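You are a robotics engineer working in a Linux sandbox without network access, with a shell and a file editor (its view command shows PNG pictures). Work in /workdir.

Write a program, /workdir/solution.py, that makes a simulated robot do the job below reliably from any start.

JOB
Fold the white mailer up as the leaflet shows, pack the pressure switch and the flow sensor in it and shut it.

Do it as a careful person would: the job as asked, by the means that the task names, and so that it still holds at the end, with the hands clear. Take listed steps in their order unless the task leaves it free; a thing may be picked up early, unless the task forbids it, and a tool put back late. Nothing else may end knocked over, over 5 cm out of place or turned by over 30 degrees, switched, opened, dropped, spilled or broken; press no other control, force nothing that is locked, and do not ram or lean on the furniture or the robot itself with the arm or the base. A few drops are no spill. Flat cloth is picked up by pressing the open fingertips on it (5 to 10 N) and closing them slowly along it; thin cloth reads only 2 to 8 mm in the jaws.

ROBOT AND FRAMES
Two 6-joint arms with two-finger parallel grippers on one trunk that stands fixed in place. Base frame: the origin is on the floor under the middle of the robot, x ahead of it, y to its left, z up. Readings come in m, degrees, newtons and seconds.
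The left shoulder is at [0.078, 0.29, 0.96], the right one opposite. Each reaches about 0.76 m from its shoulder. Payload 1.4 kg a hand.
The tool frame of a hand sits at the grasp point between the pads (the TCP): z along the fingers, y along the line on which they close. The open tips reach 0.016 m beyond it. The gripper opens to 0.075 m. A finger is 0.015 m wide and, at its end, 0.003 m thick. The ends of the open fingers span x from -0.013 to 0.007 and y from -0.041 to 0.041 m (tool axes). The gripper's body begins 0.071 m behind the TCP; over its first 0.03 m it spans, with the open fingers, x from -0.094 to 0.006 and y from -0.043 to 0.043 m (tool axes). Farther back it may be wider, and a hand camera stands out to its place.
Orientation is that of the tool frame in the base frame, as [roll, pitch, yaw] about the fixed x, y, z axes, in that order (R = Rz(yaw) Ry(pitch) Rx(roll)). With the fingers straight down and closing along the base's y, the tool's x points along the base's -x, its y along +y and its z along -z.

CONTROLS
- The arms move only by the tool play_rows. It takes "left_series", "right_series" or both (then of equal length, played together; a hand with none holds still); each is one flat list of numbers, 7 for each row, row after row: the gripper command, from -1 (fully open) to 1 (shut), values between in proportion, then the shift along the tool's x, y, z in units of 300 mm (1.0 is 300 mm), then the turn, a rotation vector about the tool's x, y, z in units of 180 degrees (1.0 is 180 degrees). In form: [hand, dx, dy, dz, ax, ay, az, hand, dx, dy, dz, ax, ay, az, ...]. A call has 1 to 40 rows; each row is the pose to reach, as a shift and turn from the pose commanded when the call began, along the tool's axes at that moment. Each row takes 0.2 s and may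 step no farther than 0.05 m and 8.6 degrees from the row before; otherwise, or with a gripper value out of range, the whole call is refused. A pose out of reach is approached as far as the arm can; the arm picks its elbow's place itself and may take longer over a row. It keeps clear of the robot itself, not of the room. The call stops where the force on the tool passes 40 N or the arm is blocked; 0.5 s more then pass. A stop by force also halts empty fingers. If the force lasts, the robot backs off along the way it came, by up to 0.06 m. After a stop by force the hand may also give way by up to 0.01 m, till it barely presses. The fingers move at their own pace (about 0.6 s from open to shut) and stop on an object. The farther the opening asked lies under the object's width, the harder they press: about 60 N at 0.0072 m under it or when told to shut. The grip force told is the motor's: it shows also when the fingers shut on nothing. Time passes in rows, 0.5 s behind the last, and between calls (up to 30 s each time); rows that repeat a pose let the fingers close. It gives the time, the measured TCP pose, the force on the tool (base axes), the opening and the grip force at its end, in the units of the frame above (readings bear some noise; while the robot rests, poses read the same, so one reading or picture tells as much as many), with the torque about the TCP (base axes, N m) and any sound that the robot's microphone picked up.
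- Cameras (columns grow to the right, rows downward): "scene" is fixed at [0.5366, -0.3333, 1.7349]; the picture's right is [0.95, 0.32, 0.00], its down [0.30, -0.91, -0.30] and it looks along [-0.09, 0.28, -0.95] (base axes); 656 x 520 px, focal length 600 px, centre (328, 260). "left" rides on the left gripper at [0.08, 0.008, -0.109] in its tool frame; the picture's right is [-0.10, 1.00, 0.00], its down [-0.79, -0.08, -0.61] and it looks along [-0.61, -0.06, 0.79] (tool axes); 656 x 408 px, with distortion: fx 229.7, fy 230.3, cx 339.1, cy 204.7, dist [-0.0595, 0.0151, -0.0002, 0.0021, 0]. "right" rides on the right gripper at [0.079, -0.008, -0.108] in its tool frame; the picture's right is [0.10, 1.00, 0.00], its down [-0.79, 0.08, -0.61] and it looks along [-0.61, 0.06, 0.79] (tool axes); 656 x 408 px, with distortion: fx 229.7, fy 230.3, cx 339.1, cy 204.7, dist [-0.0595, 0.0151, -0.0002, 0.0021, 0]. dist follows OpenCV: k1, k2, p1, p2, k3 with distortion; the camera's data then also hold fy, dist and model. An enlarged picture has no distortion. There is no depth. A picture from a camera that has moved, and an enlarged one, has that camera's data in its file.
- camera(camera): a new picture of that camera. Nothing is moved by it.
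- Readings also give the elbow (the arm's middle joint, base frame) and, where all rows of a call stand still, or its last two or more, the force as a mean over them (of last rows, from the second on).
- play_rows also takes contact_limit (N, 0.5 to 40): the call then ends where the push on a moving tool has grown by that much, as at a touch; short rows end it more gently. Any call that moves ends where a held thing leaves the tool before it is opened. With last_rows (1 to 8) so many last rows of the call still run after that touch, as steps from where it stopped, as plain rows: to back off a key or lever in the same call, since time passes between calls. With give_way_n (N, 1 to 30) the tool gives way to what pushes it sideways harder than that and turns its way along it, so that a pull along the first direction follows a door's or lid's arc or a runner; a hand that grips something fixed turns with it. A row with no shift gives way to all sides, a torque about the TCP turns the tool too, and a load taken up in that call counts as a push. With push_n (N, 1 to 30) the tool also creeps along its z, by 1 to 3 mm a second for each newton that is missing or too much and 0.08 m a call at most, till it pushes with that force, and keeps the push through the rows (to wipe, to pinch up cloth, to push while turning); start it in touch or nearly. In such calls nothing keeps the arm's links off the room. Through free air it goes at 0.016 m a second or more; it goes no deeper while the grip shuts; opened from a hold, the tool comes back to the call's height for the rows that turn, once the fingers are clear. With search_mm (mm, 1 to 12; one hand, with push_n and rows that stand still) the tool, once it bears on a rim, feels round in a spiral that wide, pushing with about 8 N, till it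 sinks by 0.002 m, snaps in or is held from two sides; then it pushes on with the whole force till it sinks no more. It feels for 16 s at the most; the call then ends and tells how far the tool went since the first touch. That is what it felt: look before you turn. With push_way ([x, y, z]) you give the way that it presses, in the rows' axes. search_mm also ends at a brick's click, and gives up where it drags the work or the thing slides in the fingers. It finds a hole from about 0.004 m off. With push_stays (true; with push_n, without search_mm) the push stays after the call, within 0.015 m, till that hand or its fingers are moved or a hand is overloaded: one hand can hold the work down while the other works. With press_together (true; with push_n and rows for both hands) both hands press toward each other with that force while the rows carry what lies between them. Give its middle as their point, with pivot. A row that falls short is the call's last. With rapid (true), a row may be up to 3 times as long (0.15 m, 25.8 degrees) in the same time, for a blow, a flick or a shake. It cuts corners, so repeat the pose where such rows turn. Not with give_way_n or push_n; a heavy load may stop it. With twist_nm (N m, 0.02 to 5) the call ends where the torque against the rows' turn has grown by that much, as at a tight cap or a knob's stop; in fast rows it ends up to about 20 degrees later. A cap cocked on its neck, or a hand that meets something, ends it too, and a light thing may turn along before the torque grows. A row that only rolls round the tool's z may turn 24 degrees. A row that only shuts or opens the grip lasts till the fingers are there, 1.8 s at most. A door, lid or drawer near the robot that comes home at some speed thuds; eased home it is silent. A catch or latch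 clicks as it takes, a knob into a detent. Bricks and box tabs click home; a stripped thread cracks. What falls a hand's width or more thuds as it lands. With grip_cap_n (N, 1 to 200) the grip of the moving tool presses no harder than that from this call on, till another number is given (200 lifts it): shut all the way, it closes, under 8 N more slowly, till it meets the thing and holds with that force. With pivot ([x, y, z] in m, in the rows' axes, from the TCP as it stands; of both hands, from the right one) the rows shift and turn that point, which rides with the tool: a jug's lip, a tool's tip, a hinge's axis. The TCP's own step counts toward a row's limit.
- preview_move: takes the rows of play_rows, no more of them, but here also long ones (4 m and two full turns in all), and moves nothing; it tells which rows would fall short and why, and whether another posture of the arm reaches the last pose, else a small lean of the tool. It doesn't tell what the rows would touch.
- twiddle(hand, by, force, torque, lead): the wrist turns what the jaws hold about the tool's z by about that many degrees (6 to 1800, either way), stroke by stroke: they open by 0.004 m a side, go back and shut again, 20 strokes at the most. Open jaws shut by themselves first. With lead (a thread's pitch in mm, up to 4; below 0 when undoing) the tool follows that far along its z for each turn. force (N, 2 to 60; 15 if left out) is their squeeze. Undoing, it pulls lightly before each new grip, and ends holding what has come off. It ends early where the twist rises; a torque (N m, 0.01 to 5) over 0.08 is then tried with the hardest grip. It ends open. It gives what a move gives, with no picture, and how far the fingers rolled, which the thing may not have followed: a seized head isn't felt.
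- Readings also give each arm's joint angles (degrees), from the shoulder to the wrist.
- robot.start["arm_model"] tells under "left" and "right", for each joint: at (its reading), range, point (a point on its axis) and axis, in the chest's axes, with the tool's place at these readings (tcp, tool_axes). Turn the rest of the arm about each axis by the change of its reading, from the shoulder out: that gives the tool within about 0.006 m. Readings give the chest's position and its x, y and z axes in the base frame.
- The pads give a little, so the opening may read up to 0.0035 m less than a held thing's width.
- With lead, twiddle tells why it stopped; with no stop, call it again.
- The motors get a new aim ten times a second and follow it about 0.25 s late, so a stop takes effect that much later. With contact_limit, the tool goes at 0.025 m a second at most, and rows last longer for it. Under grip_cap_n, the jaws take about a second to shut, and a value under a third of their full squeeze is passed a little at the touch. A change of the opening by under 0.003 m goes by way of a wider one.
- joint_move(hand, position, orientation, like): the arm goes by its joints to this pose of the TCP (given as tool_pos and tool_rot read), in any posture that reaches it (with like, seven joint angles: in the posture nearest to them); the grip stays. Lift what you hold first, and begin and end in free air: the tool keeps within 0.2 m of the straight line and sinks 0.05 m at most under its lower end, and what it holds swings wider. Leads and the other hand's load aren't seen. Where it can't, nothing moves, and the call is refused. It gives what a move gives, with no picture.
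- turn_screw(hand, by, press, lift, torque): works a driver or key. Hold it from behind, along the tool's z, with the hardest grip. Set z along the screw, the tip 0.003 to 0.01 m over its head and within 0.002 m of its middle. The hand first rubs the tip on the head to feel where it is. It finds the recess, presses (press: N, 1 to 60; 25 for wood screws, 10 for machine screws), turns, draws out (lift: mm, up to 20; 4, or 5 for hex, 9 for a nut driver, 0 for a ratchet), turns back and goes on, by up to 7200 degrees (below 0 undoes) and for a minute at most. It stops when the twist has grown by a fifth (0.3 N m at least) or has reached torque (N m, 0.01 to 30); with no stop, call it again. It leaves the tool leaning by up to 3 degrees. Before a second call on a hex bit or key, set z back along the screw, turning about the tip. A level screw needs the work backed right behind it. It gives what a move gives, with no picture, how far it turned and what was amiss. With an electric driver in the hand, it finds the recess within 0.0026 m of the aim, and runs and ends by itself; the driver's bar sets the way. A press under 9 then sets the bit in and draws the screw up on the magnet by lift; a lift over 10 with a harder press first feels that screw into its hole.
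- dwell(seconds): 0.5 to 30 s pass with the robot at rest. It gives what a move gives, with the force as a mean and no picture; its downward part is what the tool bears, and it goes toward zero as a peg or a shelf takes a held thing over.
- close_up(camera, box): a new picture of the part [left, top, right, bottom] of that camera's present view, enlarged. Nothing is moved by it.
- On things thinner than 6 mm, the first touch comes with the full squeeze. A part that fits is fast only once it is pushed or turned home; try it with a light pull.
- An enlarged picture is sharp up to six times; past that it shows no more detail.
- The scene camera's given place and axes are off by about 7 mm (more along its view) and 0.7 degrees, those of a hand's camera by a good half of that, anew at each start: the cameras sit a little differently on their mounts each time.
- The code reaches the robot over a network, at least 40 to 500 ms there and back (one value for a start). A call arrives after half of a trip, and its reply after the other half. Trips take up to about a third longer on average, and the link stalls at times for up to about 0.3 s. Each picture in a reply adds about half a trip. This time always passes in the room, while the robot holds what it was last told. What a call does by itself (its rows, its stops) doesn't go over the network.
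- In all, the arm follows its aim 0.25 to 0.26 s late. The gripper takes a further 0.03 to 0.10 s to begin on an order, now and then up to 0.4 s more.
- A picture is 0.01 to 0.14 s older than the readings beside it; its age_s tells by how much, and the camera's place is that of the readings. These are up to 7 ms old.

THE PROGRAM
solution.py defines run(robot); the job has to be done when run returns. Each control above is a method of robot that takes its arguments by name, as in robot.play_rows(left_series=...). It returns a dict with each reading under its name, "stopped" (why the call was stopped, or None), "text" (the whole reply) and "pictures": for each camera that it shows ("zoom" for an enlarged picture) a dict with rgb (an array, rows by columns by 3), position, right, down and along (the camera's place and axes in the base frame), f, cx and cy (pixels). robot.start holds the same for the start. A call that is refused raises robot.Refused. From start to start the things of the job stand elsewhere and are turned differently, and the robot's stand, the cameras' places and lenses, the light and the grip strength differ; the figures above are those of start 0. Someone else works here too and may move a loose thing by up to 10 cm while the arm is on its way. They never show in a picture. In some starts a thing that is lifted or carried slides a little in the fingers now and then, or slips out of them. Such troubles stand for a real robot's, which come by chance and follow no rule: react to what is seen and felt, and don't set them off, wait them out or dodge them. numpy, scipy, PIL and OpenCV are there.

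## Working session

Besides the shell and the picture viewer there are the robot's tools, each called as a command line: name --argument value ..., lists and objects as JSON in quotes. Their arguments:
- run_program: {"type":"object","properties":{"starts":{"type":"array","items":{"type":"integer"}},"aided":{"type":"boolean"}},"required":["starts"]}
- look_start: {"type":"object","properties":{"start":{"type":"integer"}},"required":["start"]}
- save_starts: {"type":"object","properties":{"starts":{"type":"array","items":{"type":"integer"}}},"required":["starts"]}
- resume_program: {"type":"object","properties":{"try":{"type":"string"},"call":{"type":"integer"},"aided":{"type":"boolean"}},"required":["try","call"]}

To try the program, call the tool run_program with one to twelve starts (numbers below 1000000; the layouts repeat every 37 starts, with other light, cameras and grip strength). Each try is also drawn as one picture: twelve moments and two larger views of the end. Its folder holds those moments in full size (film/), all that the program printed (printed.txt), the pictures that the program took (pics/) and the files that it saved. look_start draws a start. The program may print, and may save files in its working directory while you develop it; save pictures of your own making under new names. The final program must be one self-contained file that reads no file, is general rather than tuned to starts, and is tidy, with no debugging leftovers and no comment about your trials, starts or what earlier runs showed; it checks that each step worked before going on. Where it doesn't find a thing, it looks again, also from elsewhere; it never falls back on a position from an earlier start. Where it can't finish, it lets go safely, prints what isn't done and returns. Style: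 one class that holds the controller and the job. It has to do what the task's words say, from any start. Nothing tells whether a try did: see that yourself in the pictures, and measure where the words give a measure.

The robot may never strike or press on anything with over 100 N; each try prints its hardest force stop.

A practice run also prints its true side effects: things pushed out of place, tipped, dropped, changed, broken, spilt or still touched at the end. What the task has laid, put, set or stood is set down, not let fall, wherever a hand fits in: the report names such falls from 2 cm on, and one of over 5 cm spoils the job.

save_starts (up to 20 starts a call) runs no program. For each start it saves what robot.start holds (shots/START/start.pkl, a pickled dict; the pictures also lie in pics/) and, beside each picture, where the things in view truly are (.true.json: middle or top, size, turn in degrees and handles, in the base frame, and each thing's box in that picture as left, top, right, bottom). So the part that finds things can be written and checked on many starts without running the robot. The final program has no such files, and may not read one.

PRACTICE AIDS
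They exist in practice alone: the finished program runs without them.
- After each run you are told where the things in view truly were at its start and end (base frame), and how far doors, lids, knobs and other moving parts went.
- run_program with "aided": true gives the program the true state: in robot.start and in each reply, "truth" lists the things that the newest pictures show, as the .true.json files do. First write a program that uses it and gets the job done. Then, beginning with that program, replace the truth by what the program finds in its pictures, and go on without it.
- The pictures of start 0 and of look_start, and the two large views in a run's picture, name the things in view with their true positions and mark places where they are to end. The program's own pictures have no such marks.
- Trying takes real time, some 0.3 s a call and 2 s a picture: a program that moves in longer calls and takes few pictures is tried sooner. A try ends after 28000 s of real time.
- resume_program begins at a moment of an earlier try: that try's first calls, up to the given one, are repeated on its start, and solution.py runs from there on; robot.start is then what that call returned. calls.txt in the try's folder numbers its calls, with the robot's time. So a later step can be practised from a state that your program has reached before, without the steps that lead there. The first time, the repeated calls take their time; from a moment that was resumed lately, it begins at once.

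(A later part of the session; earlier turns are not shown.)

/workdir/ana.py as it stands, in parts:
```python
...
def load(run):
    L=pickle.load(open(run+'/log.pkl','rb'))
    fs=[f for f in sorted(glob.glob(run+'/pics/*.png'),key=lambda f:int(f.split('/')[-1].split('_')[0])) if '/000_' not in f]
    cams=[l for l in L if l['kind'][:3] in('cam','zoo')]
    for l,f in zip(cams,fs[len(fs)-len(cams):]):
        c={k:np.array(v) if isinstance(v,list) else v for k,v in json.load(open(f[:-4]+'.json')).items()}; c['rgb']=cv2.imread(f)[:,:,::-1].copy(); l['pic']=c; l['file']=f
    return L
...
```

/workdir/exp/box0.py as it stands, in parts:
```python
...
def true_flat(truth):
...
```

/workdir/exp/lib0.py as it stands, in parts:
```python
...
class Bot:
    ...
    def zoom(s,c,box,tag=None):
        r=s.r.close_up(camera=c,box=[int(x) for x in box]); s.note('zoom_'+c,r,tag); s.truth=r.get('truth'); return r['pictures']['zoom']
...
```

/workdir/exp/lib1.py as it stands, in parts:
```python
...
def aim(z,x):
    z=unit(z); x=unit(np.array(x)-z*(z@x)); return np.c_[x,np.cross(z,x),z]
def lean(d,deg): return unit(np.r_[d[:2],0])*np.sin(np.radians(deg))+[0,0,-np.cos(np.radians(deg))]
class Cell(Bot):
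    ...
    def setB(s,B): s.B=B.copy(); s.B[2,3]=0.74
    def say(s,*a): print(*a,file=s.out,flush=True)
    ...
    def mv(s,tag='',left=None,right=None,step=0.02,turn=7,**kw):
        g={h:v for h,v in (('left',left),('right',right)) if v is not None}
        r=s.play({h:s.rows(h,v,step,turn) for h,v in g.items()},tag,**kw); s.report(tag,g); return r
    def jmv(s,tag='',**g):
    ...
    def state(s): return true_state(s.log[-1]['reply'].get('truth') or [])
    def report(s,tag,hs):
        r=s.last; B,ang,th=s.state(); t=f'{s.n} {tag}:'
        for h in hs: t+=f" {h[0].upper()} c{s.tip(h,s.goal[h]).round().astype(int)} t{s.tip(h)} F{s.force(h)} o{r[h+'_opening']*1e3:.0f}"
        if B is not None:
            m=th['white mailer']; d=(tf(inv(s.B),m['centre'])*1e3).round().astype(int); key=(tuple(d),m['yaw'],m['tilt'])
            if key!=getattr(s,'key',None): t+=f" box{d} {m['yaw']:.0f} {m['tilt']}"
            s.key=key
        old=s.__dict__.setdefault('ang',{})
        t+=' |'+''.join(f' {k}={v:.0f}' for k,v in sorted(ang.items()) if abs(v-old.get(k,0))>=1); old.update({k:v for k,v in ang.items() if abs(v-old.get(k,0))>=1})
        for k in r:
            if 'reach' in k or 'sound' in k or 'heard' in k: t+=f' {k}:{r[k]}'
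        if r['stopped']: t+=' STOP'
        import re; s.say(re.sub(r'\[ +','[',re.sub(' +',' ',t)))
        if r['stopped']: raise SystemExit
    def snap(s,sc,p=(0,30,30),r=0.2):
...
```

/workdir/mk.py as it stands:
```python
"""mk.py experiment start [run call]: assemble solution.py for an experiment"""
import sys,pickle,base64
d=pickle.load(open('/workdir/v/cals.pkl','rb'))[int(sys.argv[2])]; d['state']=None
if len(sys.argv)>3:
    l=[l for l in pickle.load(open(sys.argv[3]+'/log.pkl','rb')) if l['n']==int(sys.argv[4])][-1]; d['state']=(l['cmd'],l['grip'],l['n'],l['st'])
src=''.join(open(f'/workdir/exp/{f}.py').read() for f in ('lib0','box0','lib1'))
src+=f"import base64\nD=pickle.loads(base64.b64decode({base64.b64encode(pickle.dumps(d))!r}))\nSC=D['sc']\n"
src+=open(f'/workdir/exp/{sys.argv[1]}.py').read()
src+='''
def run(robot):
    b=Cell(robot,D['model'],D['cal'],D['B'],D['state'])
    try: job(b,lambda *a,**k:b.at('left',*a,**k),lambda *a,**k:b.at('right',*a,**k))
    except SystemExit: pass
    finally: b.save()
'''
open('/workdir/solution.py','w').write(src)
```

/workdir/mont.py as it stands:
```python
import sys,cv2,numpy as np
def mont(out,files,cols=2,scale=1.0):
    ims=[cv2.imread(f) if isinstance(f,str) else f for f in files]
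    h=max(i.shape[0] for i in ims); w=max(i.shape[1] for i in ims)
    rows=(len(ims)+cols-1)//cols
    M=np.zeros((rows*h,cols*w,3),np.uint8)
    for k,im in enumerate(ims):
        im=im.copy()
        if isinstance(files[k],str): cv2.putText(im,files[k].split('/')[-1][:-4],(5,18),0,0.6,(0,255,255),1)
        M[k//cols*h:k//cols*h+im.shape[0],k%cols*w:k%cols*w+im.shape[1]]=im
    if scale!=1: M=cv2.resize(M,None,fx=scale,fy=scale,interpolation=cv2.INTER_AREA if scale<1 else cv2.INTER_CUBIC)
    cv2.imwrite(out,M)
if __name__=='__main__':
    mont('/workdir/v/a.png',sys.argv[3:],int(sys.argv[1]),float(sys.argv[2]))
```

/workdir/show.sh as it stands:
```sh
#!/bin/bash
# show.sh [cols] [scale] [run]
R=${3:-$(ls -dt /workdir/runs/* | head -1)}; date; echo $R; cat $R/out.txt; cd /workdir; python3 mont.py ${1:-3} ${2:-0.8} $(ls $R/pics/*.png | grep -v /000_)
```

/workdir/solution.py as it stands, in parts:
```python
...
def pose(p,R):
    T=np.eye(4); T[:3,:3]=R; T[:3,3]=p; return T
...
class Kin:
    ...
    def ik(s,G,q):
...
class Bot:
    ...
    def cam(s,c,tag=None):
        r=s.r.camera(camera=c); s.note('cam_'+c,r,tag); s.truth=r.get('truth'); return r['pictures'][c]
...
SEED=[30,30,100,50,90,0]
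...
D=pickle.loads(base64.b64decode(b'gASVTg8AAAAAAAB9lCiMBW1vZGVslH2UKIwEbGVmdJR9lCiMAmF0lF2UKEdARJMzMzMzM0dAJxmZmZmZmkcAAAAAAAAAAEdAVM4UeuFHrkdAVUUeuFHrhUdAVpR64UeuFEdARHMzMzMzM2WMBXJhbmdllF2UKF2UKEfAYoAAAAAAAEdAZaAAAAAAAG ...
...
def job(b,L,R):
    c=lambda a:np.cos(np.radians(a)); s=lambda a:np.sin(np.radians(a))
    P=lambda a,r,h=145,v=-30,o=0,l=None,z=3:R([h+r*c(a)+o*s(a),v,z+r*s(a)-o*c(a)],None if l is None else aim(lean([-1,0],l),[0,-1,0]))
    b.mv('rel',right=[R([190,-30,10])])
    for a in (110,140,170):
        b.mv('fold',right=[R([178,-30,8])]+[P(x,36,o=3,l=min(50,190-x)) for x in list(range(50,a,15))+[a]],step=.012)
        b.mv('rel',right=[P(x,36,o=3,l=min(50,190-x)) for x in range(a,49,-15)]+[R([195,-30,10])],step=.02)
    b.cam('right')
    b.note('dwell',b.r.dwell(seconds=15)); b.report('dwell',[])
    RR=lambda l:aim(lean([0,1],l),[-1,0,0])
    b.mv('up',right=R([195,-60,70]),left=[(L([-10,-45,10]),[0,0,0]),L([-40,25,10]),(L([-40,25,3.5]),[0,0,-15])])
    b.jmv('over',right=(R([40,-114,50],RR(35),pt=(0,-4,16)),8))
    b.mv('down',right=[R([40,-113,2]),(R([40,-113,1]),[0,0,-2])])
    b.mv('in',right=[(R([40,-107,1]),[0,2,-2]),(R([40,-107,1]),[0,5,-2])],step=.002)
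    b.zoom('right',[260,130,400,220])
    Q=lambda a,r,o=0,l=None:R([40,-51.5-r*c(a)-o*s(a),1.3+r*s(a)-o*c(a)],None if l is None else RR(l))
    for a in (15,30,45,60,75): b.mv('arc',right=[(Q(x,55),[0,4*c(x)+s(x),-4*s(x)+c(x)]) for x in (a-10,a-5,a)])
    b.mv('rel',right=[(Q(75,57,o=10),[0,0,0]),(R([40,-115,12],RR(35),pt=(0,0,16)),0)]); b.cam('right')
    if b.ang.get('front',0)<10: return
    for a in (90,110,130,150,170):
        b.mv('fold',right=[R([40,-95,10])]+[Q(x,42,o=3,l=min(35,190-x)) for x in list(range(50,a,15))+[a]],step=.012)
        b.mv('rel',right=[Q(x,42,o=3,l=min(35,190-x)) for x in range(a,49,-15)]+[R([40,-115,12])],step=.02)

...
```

```bash
cd /workdir && cat > exp/e5.py <<'E'
def job(b,L,R):
    c=lambda a:np.cos(np.radians(a)); s=lambda a:np.sin(np.radians(a))
    RR=lambda l:aim(lean([0,1],l),[1,0,0])
    b.jmv('over',left=(L([-55,25,50],aim(lean([1,0],30),[0,1,0])),0),right=(R([40,-114,50],RR(25)),0))
    b.cam('right')
    b.mv('down',left=[L([-55,25,6]),(L([-55,25,3.5]),[0,0,-15])],right=[R([40,-113,2]),(R([40,-113,1]),[0,0,-2])])
    b.mv('in',right=[(R([40,-109,1]),[0,2,-2]),(R([40,-109,1]),[0,5,-2])],step=.002)
    Q=lambda a,r,o=0,l=None:R([40,-51.5-r*c(a)-o*s(a),1.3+r*s(a)-o*c(a)],None if l is None else RR(l))
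    for a in (15,30,45): b.mv('arc',right=[(Q(x,57),[0,4*c(x)+s(x),-4*s(x)+c(x)]) for x in (a-10,a-5,a)])
    b.mv('rel',right=[(Q(45,67,o=0),[0,0,0]),(R([40,-118,8],RR(25),pt=(0,0,16)),0)]); b.cam('right')
    if b.ang.get('front',0)<10: return
    for a in (70,90,110,130,150,170):
        b.mv('fold',right=[R([40,-103,8])]+[Q(x,46,o=3,l=min(25,150-x)) for x in list(range(30,a,15))+[a]],step=.012)
        b.mv('rel',right=[Q(x,46,o=3,l=min(25,150-x)) for x in range(a,29,-15)]+[R([40,-115,8])],step=.03)
    b.cam('right')
E
python3 mk.py e5 14
cat > dry.py <<'E'
"""kinematic dry run of solution.py: no physics"""
import sys,pickle,numpy as np,importlib.util,os
from scipy.spatial.transform import Rotation as Rot
sp=importlib.util.spec_from_file_location('s','/workdir/solution.py'); S=importlib.util.module_from_spec(sp); sp.loader.exec_module(S)
class Fake:
    def __init__(s):
        s.start=pickle.load(open(f'/workdir/shots/{sys.argv[1]}/start.pkl','rb')); s.st={k:v for k,v in s.start.items() if k!='pictures'}; s.st['stopped']=None; s.t=0
        s.K={h:S.Kin(s.start['arm_model'][h],np.array([0,0,.96])) for h in('left','right')}
        s.cmd={h:S.pose(s.st[h+'_tool_pos'],Rot.from_euler('xyz',s.st[h+'_tool_rot'],degrees=True).as_matrix()) for h in s.K}
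        if S.D['state']:
            for h in s.K:
                q=min((s.K[h].ik(S.D['state'][0][h],S.SEED[:5]+[k]) for k in(0,-90,90)),key=lambda r:r[1])[0]; s.st[h+'_joint angles']=list(np.insert(q,2,0)); s.set(h,S.D['state'][0][h])
            s.start=dict(s.st)
    def set(s,h,T):
        s.cmd[h]=T; q,e=s.K[h].ik(T,np.array(s.st[h+'_joint angles'])[[0,1,3,4,5,6]])
        s.st[h+'_joint angles']=list(np.insert(q,2,0)); s.st[h+'_tool_pos']=T[:3,3]; s.st[h+'_tool_rot']=Rot.from_matrix(T[:3,:3]).as_euler('xyz',degrees=True)
    def play_rows(s,**k):
        for h in s.K:
            if h+'_series' in k:
                A=s.cmd[h]; rows=np.reshape(k[h+'_series'],(-1,7))
                for r in rows: s.set(h,A@S.pose(r[1:4]*.3,Rot.from_rotvec(r[4:]*np.pi).as_matrix()))
        s.t+=len(rows)*.2+.8; return dict(s.st)
    def camera(s,camera): return dict(s.st,pictures=s.start.get('pictures') or {camera:None})
    def close_up(s,**k): return dict(s.st,pictures={'zoom':None})
    def dwell(s,**k): return dict(s.st)
os.makedirs('/tmp/dry',exist_ok=True); os.chdir('/tmp/dry'); f=Fake(); S.DRY=True; S.run(f)
L=open('out.txt').read().split('\n'); k=0
for i,l in enumerate(L):
    if 'UNREACH' in l and 'UNREACH' not in L[i+1]: print(l,'->',L[i+1][:30])
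print('time',round(f.t),'calls',len([l for l in L if l[:1].isdigit()]))
E
sed -i "s/^STIFF=/DRY=False\nSTIFF=/" exp/lib1.py; sed -i "s/if b.ang.get('front',0)<10: return/if b.ang.get('front',0)<10 and not DRY: return/" exp/e5.py; python3 mk.py e5 14; python3 dry.py 14
```

```text
UNREACH left [  33.8   19.1  135.7    1.    70.9 -118. ] 23.868380053518596 -> 
time 0 calls 0
```

```bash
cd /workdir && sed -i "s/aim(lean(\[1,0\],30),\[0,1,0\])/aim(lean([1,0],30),[0,-1,0])/" exp/e5.py && python3 mk.py e5 14; python3 dry.py 14
```

```text
time 56 calls 19
```

run_program --starts '[14]' --aided true

```text
start 14: the program ran to its end; ended at 12 s after 9 calls; force stops 0; side effects: mailer is still touched; picture: runs/012_start14/film.png
truly, at the start (base frame, m): white mailer middle [0.365, 0.002, 0.741], turned -73.0 degrees; pressure switch middle [0.685, -0.111, 0.754], turned -123.0 degrees; white mailer inside top [0.369, 0.003, 0.743], turned -73.0 degrees; flow sensor middle [0.755, -0.166, 0.754], turned -133.0 degrees; white mailer left front ear middle [0.26, 0.076, 0.741], turned to -0.0 degrees (shut 90.0, open 0.0); white mailer left outer wall middle [0.332, 0.108, 0.741], turned to -0.0 degrees (shut 90.0, open 0.0); white mailer left wall top middle [0.323, 0.137, 0.741], turned to -0.0 degrees (shut 90.0, open 0.0); white mailer left inner wall middle [0.314, 0.166, 0.741], turned to -0.0 degrees (shut 90.0, open 0.0); white mailer front wall middle [0.29, -0.022, 0.741], turned to 0.0 degrees (shut 90.0, open 0.0); white mailer left back ear middle [0.408, 0.123, 0.741], turned to 0.0 degrees (shut 90.0, open 0.0); white mailer back wall middle [0.441, 0.025, 0.741], turned to -0.0 degrees (shut 90.0, open 0.0); white mailer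 right front ear middle [0.322, -0.119, 0.741], turned to -0.0 degrees (shut 90.0, open 0.0); white mailer left lid wing middle [0.487, 0.136, 0.741], turned to 0.0 degrees (shut 90.0, open 0.0); white mailer right outer wall middle [0.398, -0.104, 0.741], turned to -0.0 degrees (shut 90.0, open 0.0); white mailer lid middle [0.514, 0.048, 0.741], turned to -0.0 degrees (shut 90.0, open 0.0); white mailer right back ear middle [0.47, -0.073, 0.741], turned to 0.0 degrees (shut 90.0, open 0.0)
truly, at the end (base frame, m): white mailer middle [0.365, 0.002, 0.741], turned -73.0 degrees; pressure switch middle [0.685, -0.111, 0.754], turned -123.0 degrees; white mailer inside top [0.369, 0.003, 0.743], turned -73.0 degrees; flow sensor middle [0.755, -0.166, 0.754], turned -133.0 degrees; white mailer left outer wall middle [0.332, 0.108, 0.741], turned to 0.0 degrees (shut 90.0, open 0.0); white mailer left back ear middle [0.409, 0.122, 0.741], turned to 0.0 degrees (shut 90.0, open 0.0); white mailer right front ear middle [0.322, -0.119, 0.742], turned to 0.0 degrees (shut 90.0, open 0.0); white mailer front wall middle [0.29, -0.022, 0.742], turned to -0.0 degrees (shut 90.0, open 0.0); white mailer left wall top middle [0.323, 0.137, 0.742], turned to -0.0 degrees (shut 90.0, open 0.0); white mailer back wall middle [0.441, 0.025, 0.741], turned to 0.0 degrees (shut 90.0, open 0.0); white mailer left inner wall middle [0.314, 0.166, 0.742], turned to -0.0 degrees (shut 90.0, open 0.0); white mailer left front ear middle [0.26, 0.076, 0.741], turned to 0.0 degrees (shut 90.0, open 0.0); white mailer right outer wall middle [0.398, -0.104, 0.742], turned to 0.0 degrees (shut 90.0, open 0.0); white mailer left lid wing middle [0.487, 0.136, 0.742], turned to -0.0 degrees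 (shut 90.0, open 0.0); white mailer lid middle [0.514, 0.048, 0.742], turned to -0.0 degrees (shut 90.0, open 0.0); white mailer right wall top middle [0.407, -0.134, 0.742], turned to -0.0 degrees (shut 90.0, open 0.0)
truly, parts that move: white mailer left front ear turns from 90 (shut) to 0 (open) degrees: -0 at the start, -0 to -0 on the way, 0 at the end; white mailer left outer wall turns from 90 (shut) to 0 (open) degrees: -0 at the start, -0 to -0 on the way, 0 at the end; white mailer left wall top turns from 90 (shut) to 0 (open) degrees: -0 at the start, -0 to -0 on the way, -0 at the end; white mailer left inner wall turns from 90 (shut) to 0 (open) degrees: -0 at the start, -0 to -0 on the way, -0 at the end; white mailer front wall turns from 90 (shut) to 0 (open) degrees: 0 at the start, 0 to 0 on the way, -0 at the end; white mailer left back ear turns from 90 (shut) to 0 (open) degrees: 0 at the start, 0 to 0 on the way, 0 at the end; white mailer back wall turns from 90 (shut) to 0 (open) degrees: -0 at the start, -0 to -0 on the way, 0 at the end; white mailer right front ear turns from 90 (shut) to 0 (open) degrees: -0 at the start, -0 to -0 on the way, 0 at the end
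```

```bash
cd /workdir && ./show.sh 3 0.8
```

```text
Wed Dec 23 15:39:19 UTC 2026
/workdir/runs/012_start14
1 over: L c[-55 25 50] t[-55.6 26.5 50.1] F[1.4 -0.5 -1.3] o0 R c[40 -114 50] t[52.8 -104.5 51.8] F[-5.1 -8.6 19.3] o0 box[0 0 1] -73 0 | right hand out of reach, approached as far as the arm can:row 15 (row 15: the arm would meet the robot's body; short by 0.017 m and 4.0 degrees)
3 down: L c[-55 25 3] t[-58.7 23.8 2.3] F[2.3 -0.4 -17.1] o0 R c[40 -113 1] t[53.1 -104.5 4.3] F[-4.9 -6.4 12.6] o0 |
4 in: R c[40 -109 1] t[48.5 -90.3 7.9] F[-4.9 -8.8 18.8] o0 |
5 arc: R c[40 -107 16] t[47.8 -85.4 23.2] F[-6. -13. 23.5] o0 |
6 arc: R c[40 -101 30] t[50.2 -80.8 36. ] F[-6.8 -13.9 23.9] o0 |
7 arc: R c[40 -92 42] t[51.2 -74.4 45.5] F[-6.6 -13.9 24.1] o0 |
8 rel: R c[40 -118 8] t[51.9 -109. 11.4] F[-4.4 -5.8 14.1] o0 |
```

```bash
cd /workdir && python3 - <<'E'
s=open('exp/e5.py').read()
s=s.replace("""    b.jmv('over',left=(L([-55,25,50],aim(lean([1,0],30),[0,-1,0])),0),right=(R([40,-114,50],RR(25)),0))
    b.cam('right')
""","""    b.jmv('over',left=(L([-60,40,50],aim(lean([1,0],30),[0,-1,0])),0),right=(R([60,40,50],aim(lean([-1,0],30),[0,-1,0])),0))
    b.mv('down',left=[L([-60,40,6]),(L([-60,40,3.5]),[0,0,-8])],right=[R([60,40,6]),(R([60,40,3.5]),[0,0,-8])])
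    b.mv('drag',left=[L([-100,100,3.5])],right=[R([20,100,3.5])],step=.012)
    b.mv('up',left=[(L([-100,95,30]),[0,0,0])],right=[(R([20,95,30]),[0,0,0])])
    b.cam('scene'); b.setB(true_flat(b.truth) if not DRY else b.B@pose([-.04,.05,0],np.eye(3)))
    b.jmv('over',left=(L([-55,25,50],aim(lean([1,0],30),[0,-1,0])),0),right=(R([40,-114,50],RR(25)),0))
    b.cam('right')
""")
open('exp/e5.py','w').write(s)
s=open('exp/lib1.py').read()
s=s.replace("if r['stopped']: raise SystemExit","if r['stopped'] or 'reach' in t: raise SystemExit")
open('exp/lib1.py','w').write(s)
E
python3 mk.py e5 14; python3 dry.py 14
```

```text
UNREACH right [ 44.7  90.9   2.   88.   80.5 -63. ] 29.17472069424703 -> 25 fold: R c[40 -7 12] t[23.5 
UNREACH right [ 51.6 118.    2.   88.   78.6 -56.7] 207.83472537041246 -> 26 rel: R c[40 -115 8] t[54.3 
time 65 calls 23
```

run_program --starts '[14]' --aided true

```text
start 14: the program ran to its end; ended at 20 s after 14 calls; force stops 0; side effects: mailer is still touched; picture: runs/013_start14/film.png
truly, at the start (base frame, m): white mailer middle [0.365, 0.002, 0.741], turned -73.0 degrees; pressure switch middle [0.685, -0.111, 0.754], turned -123.0 degrees; white mailer inside top [0.369, 0.003, 0.743], turned -73.0 degrees; flow sensor middle [0.755, -0.166, 0.754], turned -133.0 degrees; white mailer left front ear middle [0.26, 0.076, 0.741], turned to -0.0 degrees (shut 90.0, open 0.0); white mailer left outer wall middle [0.332, 0.108, 0.741], turned to -0.0 degrees (shut 90.0, open 0.0); white mailer left wall top middle [0.323, 0.137, 0.741], turned to -0.0 degrees (shut 90.0, open 0.0); white mailer left inner wall middle [0.314, 0.166, 0.741], turned to -0.0 degrees (shut 90.0, open 0.0); white mailer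 front wall middle [0.29, -0.022, 0.741], turned to 0.0 degrees (shut 90.0, open 0.0); white mailer left back ear middle [0.408, 0.123, 0.741], turned to 0.0 degrees (shut 90.0, open 0.0); white mailer back wall middle [0.441, 0.025, 0.741], turned to -0.0 degrees (shut 90.0, open 0.0); white mailer right front ear middle [0.322, -0.119, 0.741], turned to -0.0 degrees (shut 90.0, open 0.0); white mailer left lid wing middle [0.487, 0.136, 0.741], turned to 0.0 degrees (shut 90.0, open 0.0); white mailer right outer wall middle [0.398, -0.104, 0.741], turned to -0.0 degrees (shut 90.0, open 0.0); white mailer lid middle [0.514, 0.048, 0.741], turned to -0.0 degrees (shut 90.0, open 0.0); white mailer right back ear middle [0.47, -0.073, 0.741], turned to 0.0 degrees (shut 90.0, open 0.0)
truly, at the end (base frame, m): white mailer middle [0.393, 0.044, 0.741], turned -74.0 degrees; pressure switch middle [0.685, -0.111, 0.754], turned -123.0 degrees; white mailer inside top [0.397, 0.045, 0.743], turned -74.0 degrees; flow sensor middle [0.755, -0.166, 0.754], turned -133.0 degrees; white mailer left outer wall middle [0.362, 0.151, 0.742], turned to 0.1 degrees (shut 90.0, open 0.0); white mailer front wall middle [0.318, 0.022, 0.742], turned to 0.0 degrees (shut 90.0, open 0.0); white mailer left back ear middle [0.439, 0.164, 0.742], turned to 0.1 degrees (shut 90.0, open 0.0); white mailer right front ear middle [0.348, -0.076, 0.742], turned to 0.0 degrees (shut 90.0, open 0.0); white mailer left wall top middle [0.353, 0.18, 0.742], turned to -0.0 degrees (shut 90.0, open 0.0); white mailer back wall middle [0.469, 0.067, 0.741], turned to 0.0 degrees (shut 90.0, open 0.0); white mailer left front ear middle [0.29, 0.12, 0.742], turned to 0.0 degrees (shut 90.0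, open 0.0); white mailer left inner wall middle [0.345, 0.209, 0.742], turned to -0.0 degrees (shut 90.0, open 0.0); white mailer left lid wing middle [0.518, 0.177, 0.742], turned to 0.1 degrees (shut 90.0, open 0.0); white mailer right outer wall middle [0.425, -0.062, 0.742], turned to 0.0 degrees (shut 90.0, open 0.0); white mailer lid middle [0.544, 0.089, 0.742], turned to -0.0 degrees (shut 90.0, open 0.0); white mailer right wall top middle [0.434, -0.092, 0.742], turned to -0.0 degrees (shut 90.0, open 0.0)
truly, parts that move: white mailer left front ear turns from 90 (shut) to 0 (open) degrees: -0 at the start, -0 to -0 on the way, 0 at the end; white mailer left outer wall turns from 90 (shut) to 0 (open) degrees: -0 at the start, -0 to 0.2 on the way, 0.1 at the end; white mailer left wall top turns from 90 (shut) to 0 (open) degrees: -0 at the start, -0 to -0 on the way, -0 at the end; white mailer left inner wall turns from 90 (shut) to 0 (open) degrees: -0 at the start, -0 to -0 on the way, -0 at the end; white mailer front wall turns from 90 (shut) to 0 (open) degrees: 0 at the start, 0 to 0 on the way, 0 at the end; white mailer left back ear turns from 90 (shut) to 0 (open) degrees: 0 at the start, 0 to 0.1 on the way, 0.1 at the end; white mailer back wall turns from 90 (shut) to 0 (open) degrees: -0 at the start, -0 to 0.1 on the way, 0 at the end; white mailer right front ear turns from 90 (shut) to 0 (open) degrees: -0 at the start, -0 to -0 on the way, 0 at the end
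```

```bash
cd /workdir && ./show.sh 3 0.8
```

```text
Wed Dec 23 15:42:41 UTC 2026
/workdir/runs/013_start14
1 over: L c[-60 40 50] t[-60.8 40.5 50.5] F[2.1 -0.6 -1.8] o0 R c[60 40 50] t[61.8 39.7 49.9] F[-1.2 -0.1 -0.8] o0 box[0 0 1] -73 0 |
2 down: L c[-60 40 3] t[-62.4 38.9 3.4] F[2.3 -0.4 -10.5] o0 R c[60 40 3] t[62.4 38.9 2. ] F[-0.9 0.3 -7.4] o0 |
3 drag: L c[-100 100 3] t[-101.8 89.8 4. ] F[0.1 2. -9. ] o0 R c[20 100 3] t[29.2 82. 2. ] F[-4.2 3.7 -9.3] o0 box[-31 38 2] -74 0 |
4 up: L c[-100 95 30] t[-98.6 94.3 29.1] F[-2.5 0.8 2.7] o0 R c[20 95 30] t[21.7 93. 26.4] F[1. -0.1 3. ] o0 box[-32 39 2] -74 0 |
6 over: L c[-55 25 50] t[-54.7 24. 49.2] F[-1.6 0.4 2. ] o0 R c[40 -114 50] t[40.5 -115.3 48.4] F[-0.2 -0.5 2.4] o0 box[0 0 2] -74 0 |
8 down: L c[-55 25 3] t[-58.1 21.8 2.3] F[1.1 0.2 -15.4] o0 R c[40 -113 1] t[40. -113.9 1.4] F[0. 1.8 -4.9] o0 box[0 0 1] -74 0 |
9 in: R c[40 -109 1] t[38.7 -106.3 2.2] F[-0.1 4.2 -2.2] o0 |
10 arc: R c[40 -107 16] t[33.7 -96.7 19.5] F[0.4 -0.6 2.8] o0 |
11 arc: R c[40 -101 30] t[35.2 -93.3 31.4] F[0.1 -2. 3.5] o0 |
12 arc: R c[40 -92 42] t[37. -85.6 42.8] F[-0.4 -1.6 1.5] o0 |
13 rel: R c[40 -118 8] t[39.9 -118.7 8.1] F[0.3 0.9 -1.2] o0 |
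```

```bash
cd /workdir && cat > exp/e6.py <<'E'
def job(b,L,R):
    c=lambda a:np.cos(np.radians(a)); s=lambda a:np.sin(np.radians(a))
    RR=lambda l:aim(lean([0,1],l),[1,0,0])
    sg=-np.sign(RR(0)[1,1])
    b.mv('up',right=[(R([40,-114,12]),[0,0,0]),(R([40,-114,12],RR(13),pt=(0,sg*15,16)),30),R([40,-114,12])])
    b.mv('down',right=[R([40,-113,2]),(R([40,-113,0.5]),[0,0,-3])])
    b.mv('in',right=[(R([40,-109,.5]),[0,2,-3]),(R([40,-109,.5]),[0,5,-3])],step=.002)
    b.zoom('right',[260,130,420,230])
    Q=lambda a,r,o=0,l=None:R([40,-51.5-r*c(a)-o*s(a),.5+r*s(a)-o*c(a)],None if l is None else RR(l))
    for a in (4,8,15,30,45):
        b.mv('arc',right=[(Q(x,57),[0,5*c(x),-5*s(x)]) for x in (a,)],step=.004)
        if a==15 and b.ang.get('front',0)<3 and not DRY: return
    b.mv('rel',right=[(Q(45,67,o=0),[0,0,0]),(R([40,-122,20],RR(25),pt=(0,0,16)),0),R([40,-118,8])]); b.cam('right')
    for a in (70,90,110,130,150):
        b.mv('fold',right=[R([40,-103,8])]+[Q(x,46,o=3,l=min(25,150-x)) for x in list(range(30,a,15))+[a]],step=.012)
        b.mv('rel',right=[Q(x,46,o=3,l=min(25,150-x)) for x in range(a,29,-15)]+[R([40,-115,8])],step=.03)
    b.cam('right')
E
python3 mk.py e6 14 runs/013_start14 8; python3 dry.py 14
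```

```text
time 45 calls 19
```

resume_program --try "013_start14" --call 8 --aided true

```text
start 14: the program ran to its end; ended at 20 s after 7 calls; force stops 0; side effects: mailer is still touched; picture: runs/014_start14/film.png
truly, at the start (base frame, m): white mailer middle [0.365, 0.002, 0.741], turned -73.0 degrees; pressure switch middle [0.685, -0.111, 0.754], turned -123.0 degrees; white mailer inside top [0.369, 0.003, 0.743], turned -73.0 degrees; flow sensor middle [0.755, -0.166, 0.754], turned -133.0 degrees; white mailer left front ear middle [0.26, 0.076, 0.741], turned to -0.0 degrees (shut 90.0, open 0.0); white mailer left outer wall middle [0.332, 0.108, 0.741], turned to -0.0 degrees (shut 90.0, open 0.0); white mailer left wall top middle [0.323, 0.137, 0.741], turned to -0.0 degrees (shut 90.0, open 0.0); white mailer left inner wall middle [0.314, 0.166, 0.741], turned to -0.0 degrees (shut 90.0, open 0.0); white mailer front wall middle [0.29, -0.022, 0.741], turned to 0.0 degrees (shut 90.0, open 0.0); white mailer left back ear middle [0.408, 0.123, 0.741], turned to 0.0 degrees (shut 90.0, open 0.0); white mailer back wall middle [0.441, 0.025, 0.741], turned to -0.0 degrees (shut 90.0, open 0.0); white mailer right front ear middle [0.322, -0.119, 0.741], turned to -0.0 degrees (shut 90.0, open 0.0); white mailer left lid wing middle [0.487, 0.136, 0.741], turned to 0.0 degrees (shut 90.0, open 0.0); white mailer right outer wall middle [0.398, -0.104, 0.741], turned to -0.0 degrees (shut 90.0, open 0.0); white mailer lid middle [0.514, 0.048, 0.741], turned to -0.0 degrees (shut 90.0, open 0.0); white mailer right back ear middle [0.47, -0.073, 0.741], turned to 0.0 degrees (shut 90.0, open 0.0)
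truly, at the end (base frame, m): white mailer middle [0.393, 0.044, 0.741], turned -74.0 degrees; pressure switch middle [0.685, -0.111, 0.754], turned -123.0 degrees; white mailer inside top [0.397, 0.045, 0.743], turned -74.0 degrees; flow sensor middle [0.755, -0.166, 0.754], turned -133.0 degrees; white mailer front wall middle [0.318, 0.022, 0.742], turned to -0.0 degrees (shut 90.0, open 0.0); white mailer left outer wall middle [0.362, 0.151, 0.742], turned to 0.2 degrees (shut 90.0, open 0.0); white mailer left back ear middle [0.439, 0.164, 0.742], turned to 0.1 degrees (shut 90.0, open 0.0); white mailer right front ear middle [0.347, -0.076, 0.742], turned to 0.0 degrees (shut 90.0, open 0.0); white mailer left wall top middle [0.353, 0.181, 0.742], turned to -0.0 degrees (shut 90.0, open 0.0); white mailer back wall middle [0.469, 0.067, 0.741], turned to 0.0 degrees (shut 90.0, open 0.0); white mailer left front ear middle [0.29, 0.121, 0.742], turned to 0.0 degrees (shut 90.0, open 0.0); white mailer left inner wall middle [0.345, 0.209, 0.742], turned to -0.0 degrees (shut 90.0, open 0.0); white mailer right outer wall middle [0.424, -0.062, 0.742], turned to 0.0 degrees (shut 90.0, open 0.0); white mailer left lid wing middle [0.518, 0.177, 0.742], turned to 0.1 degrees (shut 90.0, open 0.0); white mailer right wall top middle [0.433, -0.092, 0.742], turned to -0.0 degrees (shut 90.0, open 0.0); white mailer lid middle [0.543, 0.088, 0.742], turned to -0.0 degrees (shut 90.0, open 0.0)
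truly, parts that move: white mailer left front ear turns from 90 (shut) to 0 (open) degrees: -0 at the start, -0 to -0 on the way, 0 at the end; white mailer left outer wall turns from 90 (shut) to 0 (open) degrees: -0 at the start, -0 to 0.2 on the way, 0.2 at the end; white mailer left wall top turns from 90 (shut) to 0 (open) degrees: -0 at the start, -0 to -0 on the way, -0 at the end; white mailer left inner wall turns from 90 (shut) to 0 (open) degrees: -0 at the start, -0 to -0 on the way, -0 at the end; white mailer front wall turns from 90 (shut) to 0 (open) degrees: 0 at the start, 0 to 0 on the way, -0 at the end; white mailer left back ear turns from 90 (shut) to 0 (open) degrees: 0 at the start, 0 to 0.1 on the way, 0.1 at the end; white mailer back wall turns from 90 (shut) to 0 (open) degrees: -0 at the start, -0 to 0.1 on the way, 0 at the end; white mailer right front ear turns from 90 (shut) to 0 (open) degrees: -0 at the start, -0 to -0 on the way, 0 at the end
```

```bash
cd /workdir && ./show.sh 2 1
```

```text
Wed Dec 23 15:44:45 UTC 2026
/workdir/runs/014_start14
9 up: R c[40 -114 12] t[40.2 -115. 10.9] F[0.1 -0.1 2.1] o30 box[0 0 1] -74 0 |
10 down: R c[40 -113 0] t[41.4 -114.6 1.4] F[0.3 2.6 -7.3] o30 |
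11 in: R c[40 -109 0] t[42.7 -112.5 2.3] F[0.2 9.8 -11.7] o30 |
13 arc: R c[40 -108 4] t[35.5 -98.6 7.7] F[-0.1 0.7 1.8] o30 |
14 arc: R c[40 -108 8] t[33.6 -95.9 11.3] F[0.1 -2.2 5. ] o30 |
15 arc: R c[40 -107 15] t[33.8 -94.7 18.2] F[0.1 -2.3 4. ] o30 |
```

View /workdir/v/a.png

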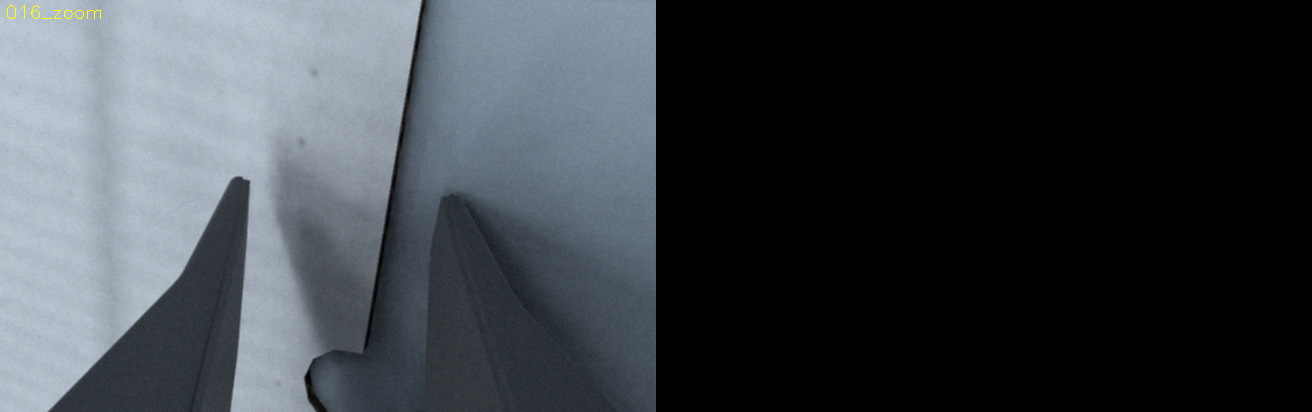

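```bash
cd /workdir && python3 - <<'E'
s=open('exp/e6.py').read()
s=s.replace("""    b.mv('down',right=[R([40,-113,2]),(R([40,-113,0.5]),[0,0,-3])])
    b.mv('in',right=[(R([40,-109,.5]),[0,2,-3]),(R([40,-109,.5]),[0,5,-3])],step=.002)
""","""    b.mv('down',right=[R([40,-110,3]),(R([40,-110,1]),[0,0,0])])
    b.mv('in',right=[(R([40,-106.5,1.5]),[0,2,0]),(R([40,-106.5,1.5]),[0,5,0])],step=.002)
""").replace(".5+r*s(a)","1.5+r*s(a)").replace("Q(x,57)","Q(x,55)")
open('exp/e6.py','w').write(s)
E
python3 mk.py e6 14 runs/013_start14 8
```

```text
(no output)
```

resume_program --try "013_start14" --call 8 --aided true

```text
start 14: the program ran to its end; ended at 20 s after 7 calls; force stops 0; side effects: mailer is still touched; picture: runs/015_start14/film.png
truly, at the start (base frame, m): white mailer middle [0.365, 0.002, 0.741], turned -73.0 degrees; pressure switch middle [0.685, -0.111, 0.754], turned -123.0 degrees; white mailer inside top [0.369, 0.003, 0.743], turned -73.0 degrees; flow sensor middle [0.755, -0.166, 0.754], turned -133.0 degrees; white mailer left front ear middle [0.26, 0.076, 0.741], turned to -0.0 degrees (shut 90.0, open 0.0); white mailer left outer wall middle [0.332, 0.108, 0.741], turned to -0.0 degrees (shut 90.0, open 0.0); white mailer left wall top middle [0.323, 0.137, 0.741], turned to -0.0 degrees (shut 90.0, open 0.0); white mailer left inner wall middle [0.314, 0.166, 0.741], turned to -0.0 degrees (shut 90.0, open 0.0); white mailer front wall middle [0.29, -0.022, 0.741], turned to 0.0 degrees (shut 90.0, open 0.0); white mailer left back ear middle [0.408, 0.123, 0.741], turned to 0.0 degrees (shut 90.0, open 0.0); white mailer back wall middle [0.441, 0.025, 0.741], turned to -0.0 degrees (shut 90.0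, open 0.0); white mailer right front ear middle [0.322, -0.119, 0.741], turned to -0.0 degrees (shut 90.0, open 0.0); white mailer left lid wing middle [0.487, 0.136, 0.741], turned to 0.0 degrees (shut 90.0, open 0.0); white mailer right outer wall middle [0.398, -0.104, 0.741], turned to -0.0 degrees (shut 90.0, open 0.0); white mailer lid middle [0.514, 0.048, 0.741], turned to -0.0 degrees (shut 90.0, open 0.0); white mailer right back ear middle [0.47, -0.073, 0.741], turned to 0.0 degrees (shut 90.0, open 0.0)
truly, at the end (base frame, m): white mailer middle [0.395, 0.044, 0.741], turned -73.0 degrees; pressure switch middle [0.685, -0.111, 0.754], turned -123.0 degrees; white mailer inside top [0.398, 0.045, 0.743], turned -73.0 degrees; flow sensor middle [0.755, -0.166, 0.754], turned -133.0 degrees; white mailer front wall middle [0.319, 0.021, 0.742], turned to -0.0 degrees (shut 90.0, open 0.0); white mailer left outer wall middle [0.362, 0.15, 0.742], turned to 0.1 degrees (shut 90.0, open 0.0); white mailer left back ear middle [0.439, 0.165, 0.742], turned to 0.1 degrees (shut 90.0, open 0.0); white mailer right front ear middle [0.351, -0.077, 0.742], turned to -0.0 degrees (shut 90.0, open 0.0); white mailer left wall top middle [0.353, 0.18, 0.742], turned to -0.0 degrees (shut 90.0, open 0.0); white mailer back wall middle [0.47, 0.068, 0.741], turned to 0.0 degrees (shut 90.0, open 0.0); white mailer left front ear middle [0.29, 0.119, 0.741], turned to 0.0 degrees (shut 90.0, open 0.0); white mailer left inner wall middle [0.344, 0.208, 0.742], turned to -0.0 degrees (shut 90.0, open 0.0); white mailer right outer wall middle [0.427, -0.062, 0.742], turned to 0.2 degrees (shut 90.0, open 0.0); white mailer left lid wing middle [0.517, 0.178, 0.742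], turned to 0.1 degrees (shut 90.0, open 0.0); white mailer right wall top middle [0.437, -0.091, 0.742], turned to -0.0 degrees (shut 90.0, open 0.0); white mailer lid middle [0.544, 0.09, 0.742], turned to -0.0 degrees (shut 90.0, open 0.0)
truly, parts that move: white mailer left front ear turns from 90 (shut) to 0 (open) degrees: -0 at the start, -0 to -0 on the way, 0 at the end; white mailer left outer wall turns from 90 (shut) to 0 (open) degrees: -0 at the start, -0 to 0.2 on the way, 0.1 at the end; white mailer left wall top turns from 90 (shut) to 0 (open) degrees: -0 at the start, -0 to -0 on the way, -0 at the end; white mailer left inner wall turns from 90 (shut) to 0 (open) degrees: -0 at the start, -0 to -0 on the way, -0 at the end; white mailer front wall turns from 90 (shut) to 0 (open) degrees: 0 at the start, 0 to 0 on the way, -0 at the end; white mailer left back ear turns from 90 (shut) to 0 (open) degrees: 0 at the start, 0 to 0.1 on the way, 0.1 at the end; white mailer back wall turns from 90 (shut) to 0 (open) degrees: -0 at the start, -0 to -0 on the way, 0 at the end; white mailer right front ear turns from 90 (shut) to 0 (open) degrees: -0 at the start, -0 to -0 on the way, -0 at the end
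```

```bash
cd /workdir && ./show.sh 2 1
```

```text
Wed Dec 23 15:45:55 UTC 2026
/workdir/runs/015_start14
9 up: R c[40 -114 12] t[40.7 -115.2 10.4] F[-0.3 -1.1 3.4] o30 box[0 0 1] -74 0 |
10 down: R c[40 -110 1] t[40.6 -111.9 2.2] F[0.6 3.4 -5.7] o30 |
11 in: R c[40 -107 1] t[38.9 -103.2 3.6] F[0.2 4.8 -2.1] o30 box[1 1 1] -73 0 |
13 arc: R c[40 -106 5] t[35.7 -97.3 7.4] F[0. -0.9 4.2] o30 box[1 2 1] -73 0 |
14 arc: R c[40 -106 9] t[34.3 -92.9 13.5] F[0.2 -1.5 2.8] o30 |
15 arc: R c[40 -105 16] t[34.5 -92.2 19.2] F[-0.2 -1.7 3.4] o30 |
```

View /workdir/v/a.png

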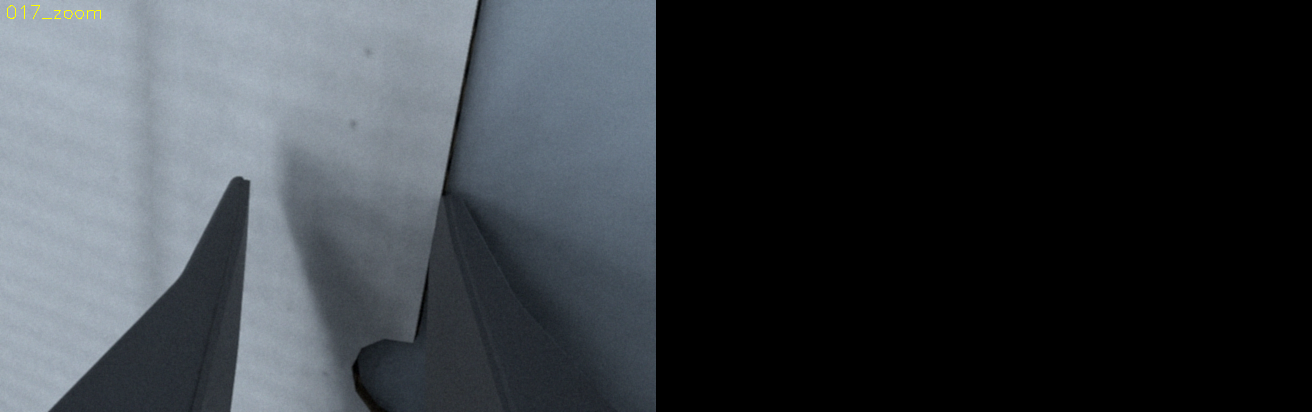

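```bash
cd /workdir && cat > exp/e7.py <<'E'
def job(b,L,R):
    c=lambda a:np.cos(np.radians(a)); s=lambda a:np.sin(np.radians(a))
    RR=lambda l:aim(lean([0,1],l),[1,0,0])
    sg=-np.sign(RR(0)[1,1])
    b.mv('up',right=[(R([40,-114,12]),[0,0,0]),(R([25,-114,12],RR(25),pt=(0,sg*15,16)),30),R([25,-114,12])],left=[(L([-55,25,12]),[0,0,0]),L([5,0,12]),L([5,0,6]),(L([5,0,3.5]),[0,0,-22])])
    b.mv('down',right=[R([25,-110,3]),(R([25,-110,1.5]),[0,0,0])])
    b.mv('in',right=[(R([25,-106.5,2]),[0,2,0]),(R([25,-104,2]),[0,9,-1])],left=[(L([5,0,3.5]),[0,-4,-22])],step=.002)
    b.zoom('right',[330,160,410,210])
    Q=lambda a,r,o=0,l=None:R([25,-51.5-r*c(a)-o*s(a),2+r*s(a)-o*c(a)],None if l is None else RR(l))
    for a in (1,2,3,4,5,6,8,15,30,45):
        b.mv('arc',right=[(Q(x,53),[0,9*c(x),-9*s(x)-1]) for x in (a,)],step=.002 if a>6 else .0005)
        b.say(b.state()[1].get('front'),b.state()[2].get('white mailer',{}).get('foot_top_z'))
        if a==8 and b.ang.get('front',0)<1 and not DRY: return
    b.mv('rel',right=[(Q(45,67,o=0),[0,0,0]),(R([40,-122,20],RR(25),pt=(0,0,16)),0),R([40,-118,8])]); b.cam('right')
    for a in (70,90,110,130):
        b.mv('fold',right=[R([40,-103,8])]+[Q(x,46,o=3,l=min(25,150-x)) for x in list(range(30,a,15))+[a]],step=.012)
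        b.mv('rel',right=[Q(x,46,o=3,l=min(25,150-x)) for x in range(a,29,-15)]+[R([40,-115,8])],step=.03)
    b.cam('right')
E
python3 mk.py e7 14 runs/013_start14 8; python3 dry.py 14
```

```text
time 46 calls 22
```

resume_program --try "013_start14" --call 8 --aided true

```text
start 14: the program ran to its end; ended at 27 s after 11 calls; force stops 0; side effects: mailer is still touched; picture: runs/016_start14/film.png
truly, at the start (base frame, m): white mailer middle [0.365, 0.002, 0.741], turned -73.0 degrees; pressure switch middle [0.685, -0.111, 0.754], turned -123.0 degrees; white mailer inside top [0.369, 0.003, 0.743], turned -73.0 degrees; flow sensor middle [0.755, -0.166, 0.754], turned -133.0 degrees; white mailer left front ear middle [0.26, 0.076, 0.741], turned to -0.0 degrees (shut 90.0, open 0.0); white mailer left outer wall middle [0.332, 0.108, 0.741], turned to -0.0 degrees (shut 90.0, open 0.0); white mailer left wall top middle [0.323, 0.137, 0.741], turned to -0.0 degrees (shut 90.0, open 0.0); white mailer left inner wall middle [0.314, 0.166, 0.741], turned to -0.0 degrees (shut 90.0, open 0.0); white mailer front wall middle [0.29, -0.022, 0.741], turned to 0.0 degrees (shut 90.0, open 0.0); white mailer left back ear middle [0.408, 0.123, 0.741], turned to 0.0 degrees (shut 90.0, open 0.0); white mailer back wall middle [0.441, 0.025, 0.741], turned to -0.0 degrees (shut 90.0, open 0.0); white mailer right front ear middle [0.322, -0.119, 0.741], turned to -0.0 degrees (shut 90.0, open 0.0); white mailer left lid wing middle [0.487, 0.136, 0.741], turned to 0.0 degrees (shut 90.0, open 0.0); white mailer right outer wall middle [0.398, -0.104, 0.741], turned to -0.0 degrees (shut 90.0, open 0.0); white mailer lid middle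 [0.514, 0.048, 0.741], turned to -0.0 degrees (shut 90.0, open 0.0); white mailer right back ear middle [0.47, -0.073, 0.741], turned to 0.0 degrees (shut 90.0, open 0.0)
truly, at the end (base frame, m): white mailer middle [0.393, 0.045, 0.741], turned -74.0 degrees; pressure switch middle [0.685, -0.111, 0.754], turned -123.0 degrees; white mailer inside top [0.397, 0.046, 0.743], turned -74.0 degrees; flow sensor middle [0.755, -0.166, 0.754], turned -133.0 degrees; white mailer front wall middle [0.318, 0.022, 0.742], turned to 0.7 degrees (shut 90.0, open 0.0); white mailer back wall middle [0.469, 0.067, 0.741], turned to 0.0 degrees (shut 90.0, open 0.0); white mailer right front ear middle [0.348, -0.075, 0.742], turned to 0.0 degrees (shut 90.0, open 0.0); white mailer left outer wall middle [0.362, 0.151, 0.742], turned to 0.1 degrees (shut 90.0, open 0.0); white mailer right outer wall middle [0.424, -0.062, 0.742], turned to 0.0 degrees (shut 90.0, open 0.0); white mailer left front ear middle [0.29, 0.121, 0.742], turned to 0.0 degrees (shut 90.0, open 0.0); white mailer left back ear middle [0.439, 0.165, 0.742], turned to 0.1 degrees (shut 90.0, open 0.0); white mailer right back ear middle [0.496, -0.032, 0.742], turned to 0.1 degrees (shut 90.0, open 0.0); white mailer left wall top middle [0.353, 0.181, 0.742], turned to -0.0 degrees (shut 90.0, open 0.0); white mailer right wall top middle [0.433, -0.092, 0.742], turned to -0.0 degrees (shut 90.0, open 0.0); white mailer lid middle [0.543, 0.088, 0.742], turned to -0.0 degrees (shut 90.0, open 0.0); white mailer left inner wall middle [0.345, 0.209, 0.742], turned to -0.0 degrees (shut 90.0, open 0.0)
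truly, parts that move: white mailer left front ear turns from 90 (shut) to 0 (open) degrees: -0 at the start, -0 to -0 on the way, 0 at the end; white mailer left outer wall turns from 90 (shut) to 0 (open) degrees: -0 at the start, -0 to 0.2 on the way, 0.1 at the end; white mailer left wall top turns from 90 (shut) to 0 (open) degrees: -0 at the start, -0 to -0 on the way, -0 at the end; white mailer left inner wall turns from 90 (shut) to 0 (open) degrees: -0 at the start, -0 to -0 on the way, -0 at the end; white mailer front wall turns from 90 (shut) to 0 (open) degrees: 0 at the start, 0 to 1.7 on the way, 0.7 at the end; white mailer left back ear turns from 90 (shut) to 0 (open) degrees: 0 at the start, 0 to 0.1 on the way, 0.1 at the end; white mailer back wall turns from 90 (shut) to 0 (open) degrees: -0 at the start, -0 to -0 on the way, 0 at the end; white mailer right front ear turns from 90 (shut) to 0 (open) degrees: -0 at the start, -0 to -0 on the way, 0 at the end
```

```bash
cd /workdir && ./show.sh 2 1
```

```text
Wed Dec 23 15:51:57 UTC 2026
/workdir/runs/016_start14
9 up: L c[5 0 3] t[0.1 -3.8 0.9] F[0.7 0.3 -21.9] o0 R c[25 -114 12] t[24.2 -113.7 12.5] F[0.4 0. -0.9] o30 box[-1 0 1] -74 0 |
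10 down: R c[25 -110 1] t[26.1 -111.4 1.9] F[0.1 1.2 -2.5] o30 |
11 in: L c[5 0 3] t[-1.7 -7.1 -0.3] F[-0.2 -3.1 -20.6] o0 R c[25 -104 2] t[24.6 -102.5 3.4] F[-0.3 9.8 -3.5] o31 |
13 arc: R c[25 -104 3] t[24.5 -102.6 3.7] F[-0.6 8.7 -1.7] o30 |
0.0 [0.74, 0.743]
14 arc: R c[25 -104 4] t[24.4 -102.6 3.9] F[-0.7 7.9 -0.1] o30 |
0.0 [0.74, 0.743]
15 arc: R c[25 -104 5] t[24.4 -102.6 3.9] F[-0.8 6.6 2.1] o30 |
0.0 [0.74, 0.743]
16 arc: R c[25 -104 6] t[24.5 -102.7 4.3] F[-0.8 5.8 3.3] o30 |
0.4 [0.74, 0.743]
17 arc: R c[25 -104 7] t[24.3 -102.8 5.9] F[-0.6 6.7 1.2] o30 | front=2
1.7 [0.74, 0.743]
18 arc: R c[25 -104 8] t[24.4 -102.6 5.9] F[-0.7 5.4 3.6] o30 |
1.7 [0.74, 0.743]
19 arc: R c[25 -104 9] t[23.5 -94.5 11.4] F[-0.7 3. 3.7] o30 | front=1
0.7 [0.74, 0.743]
```

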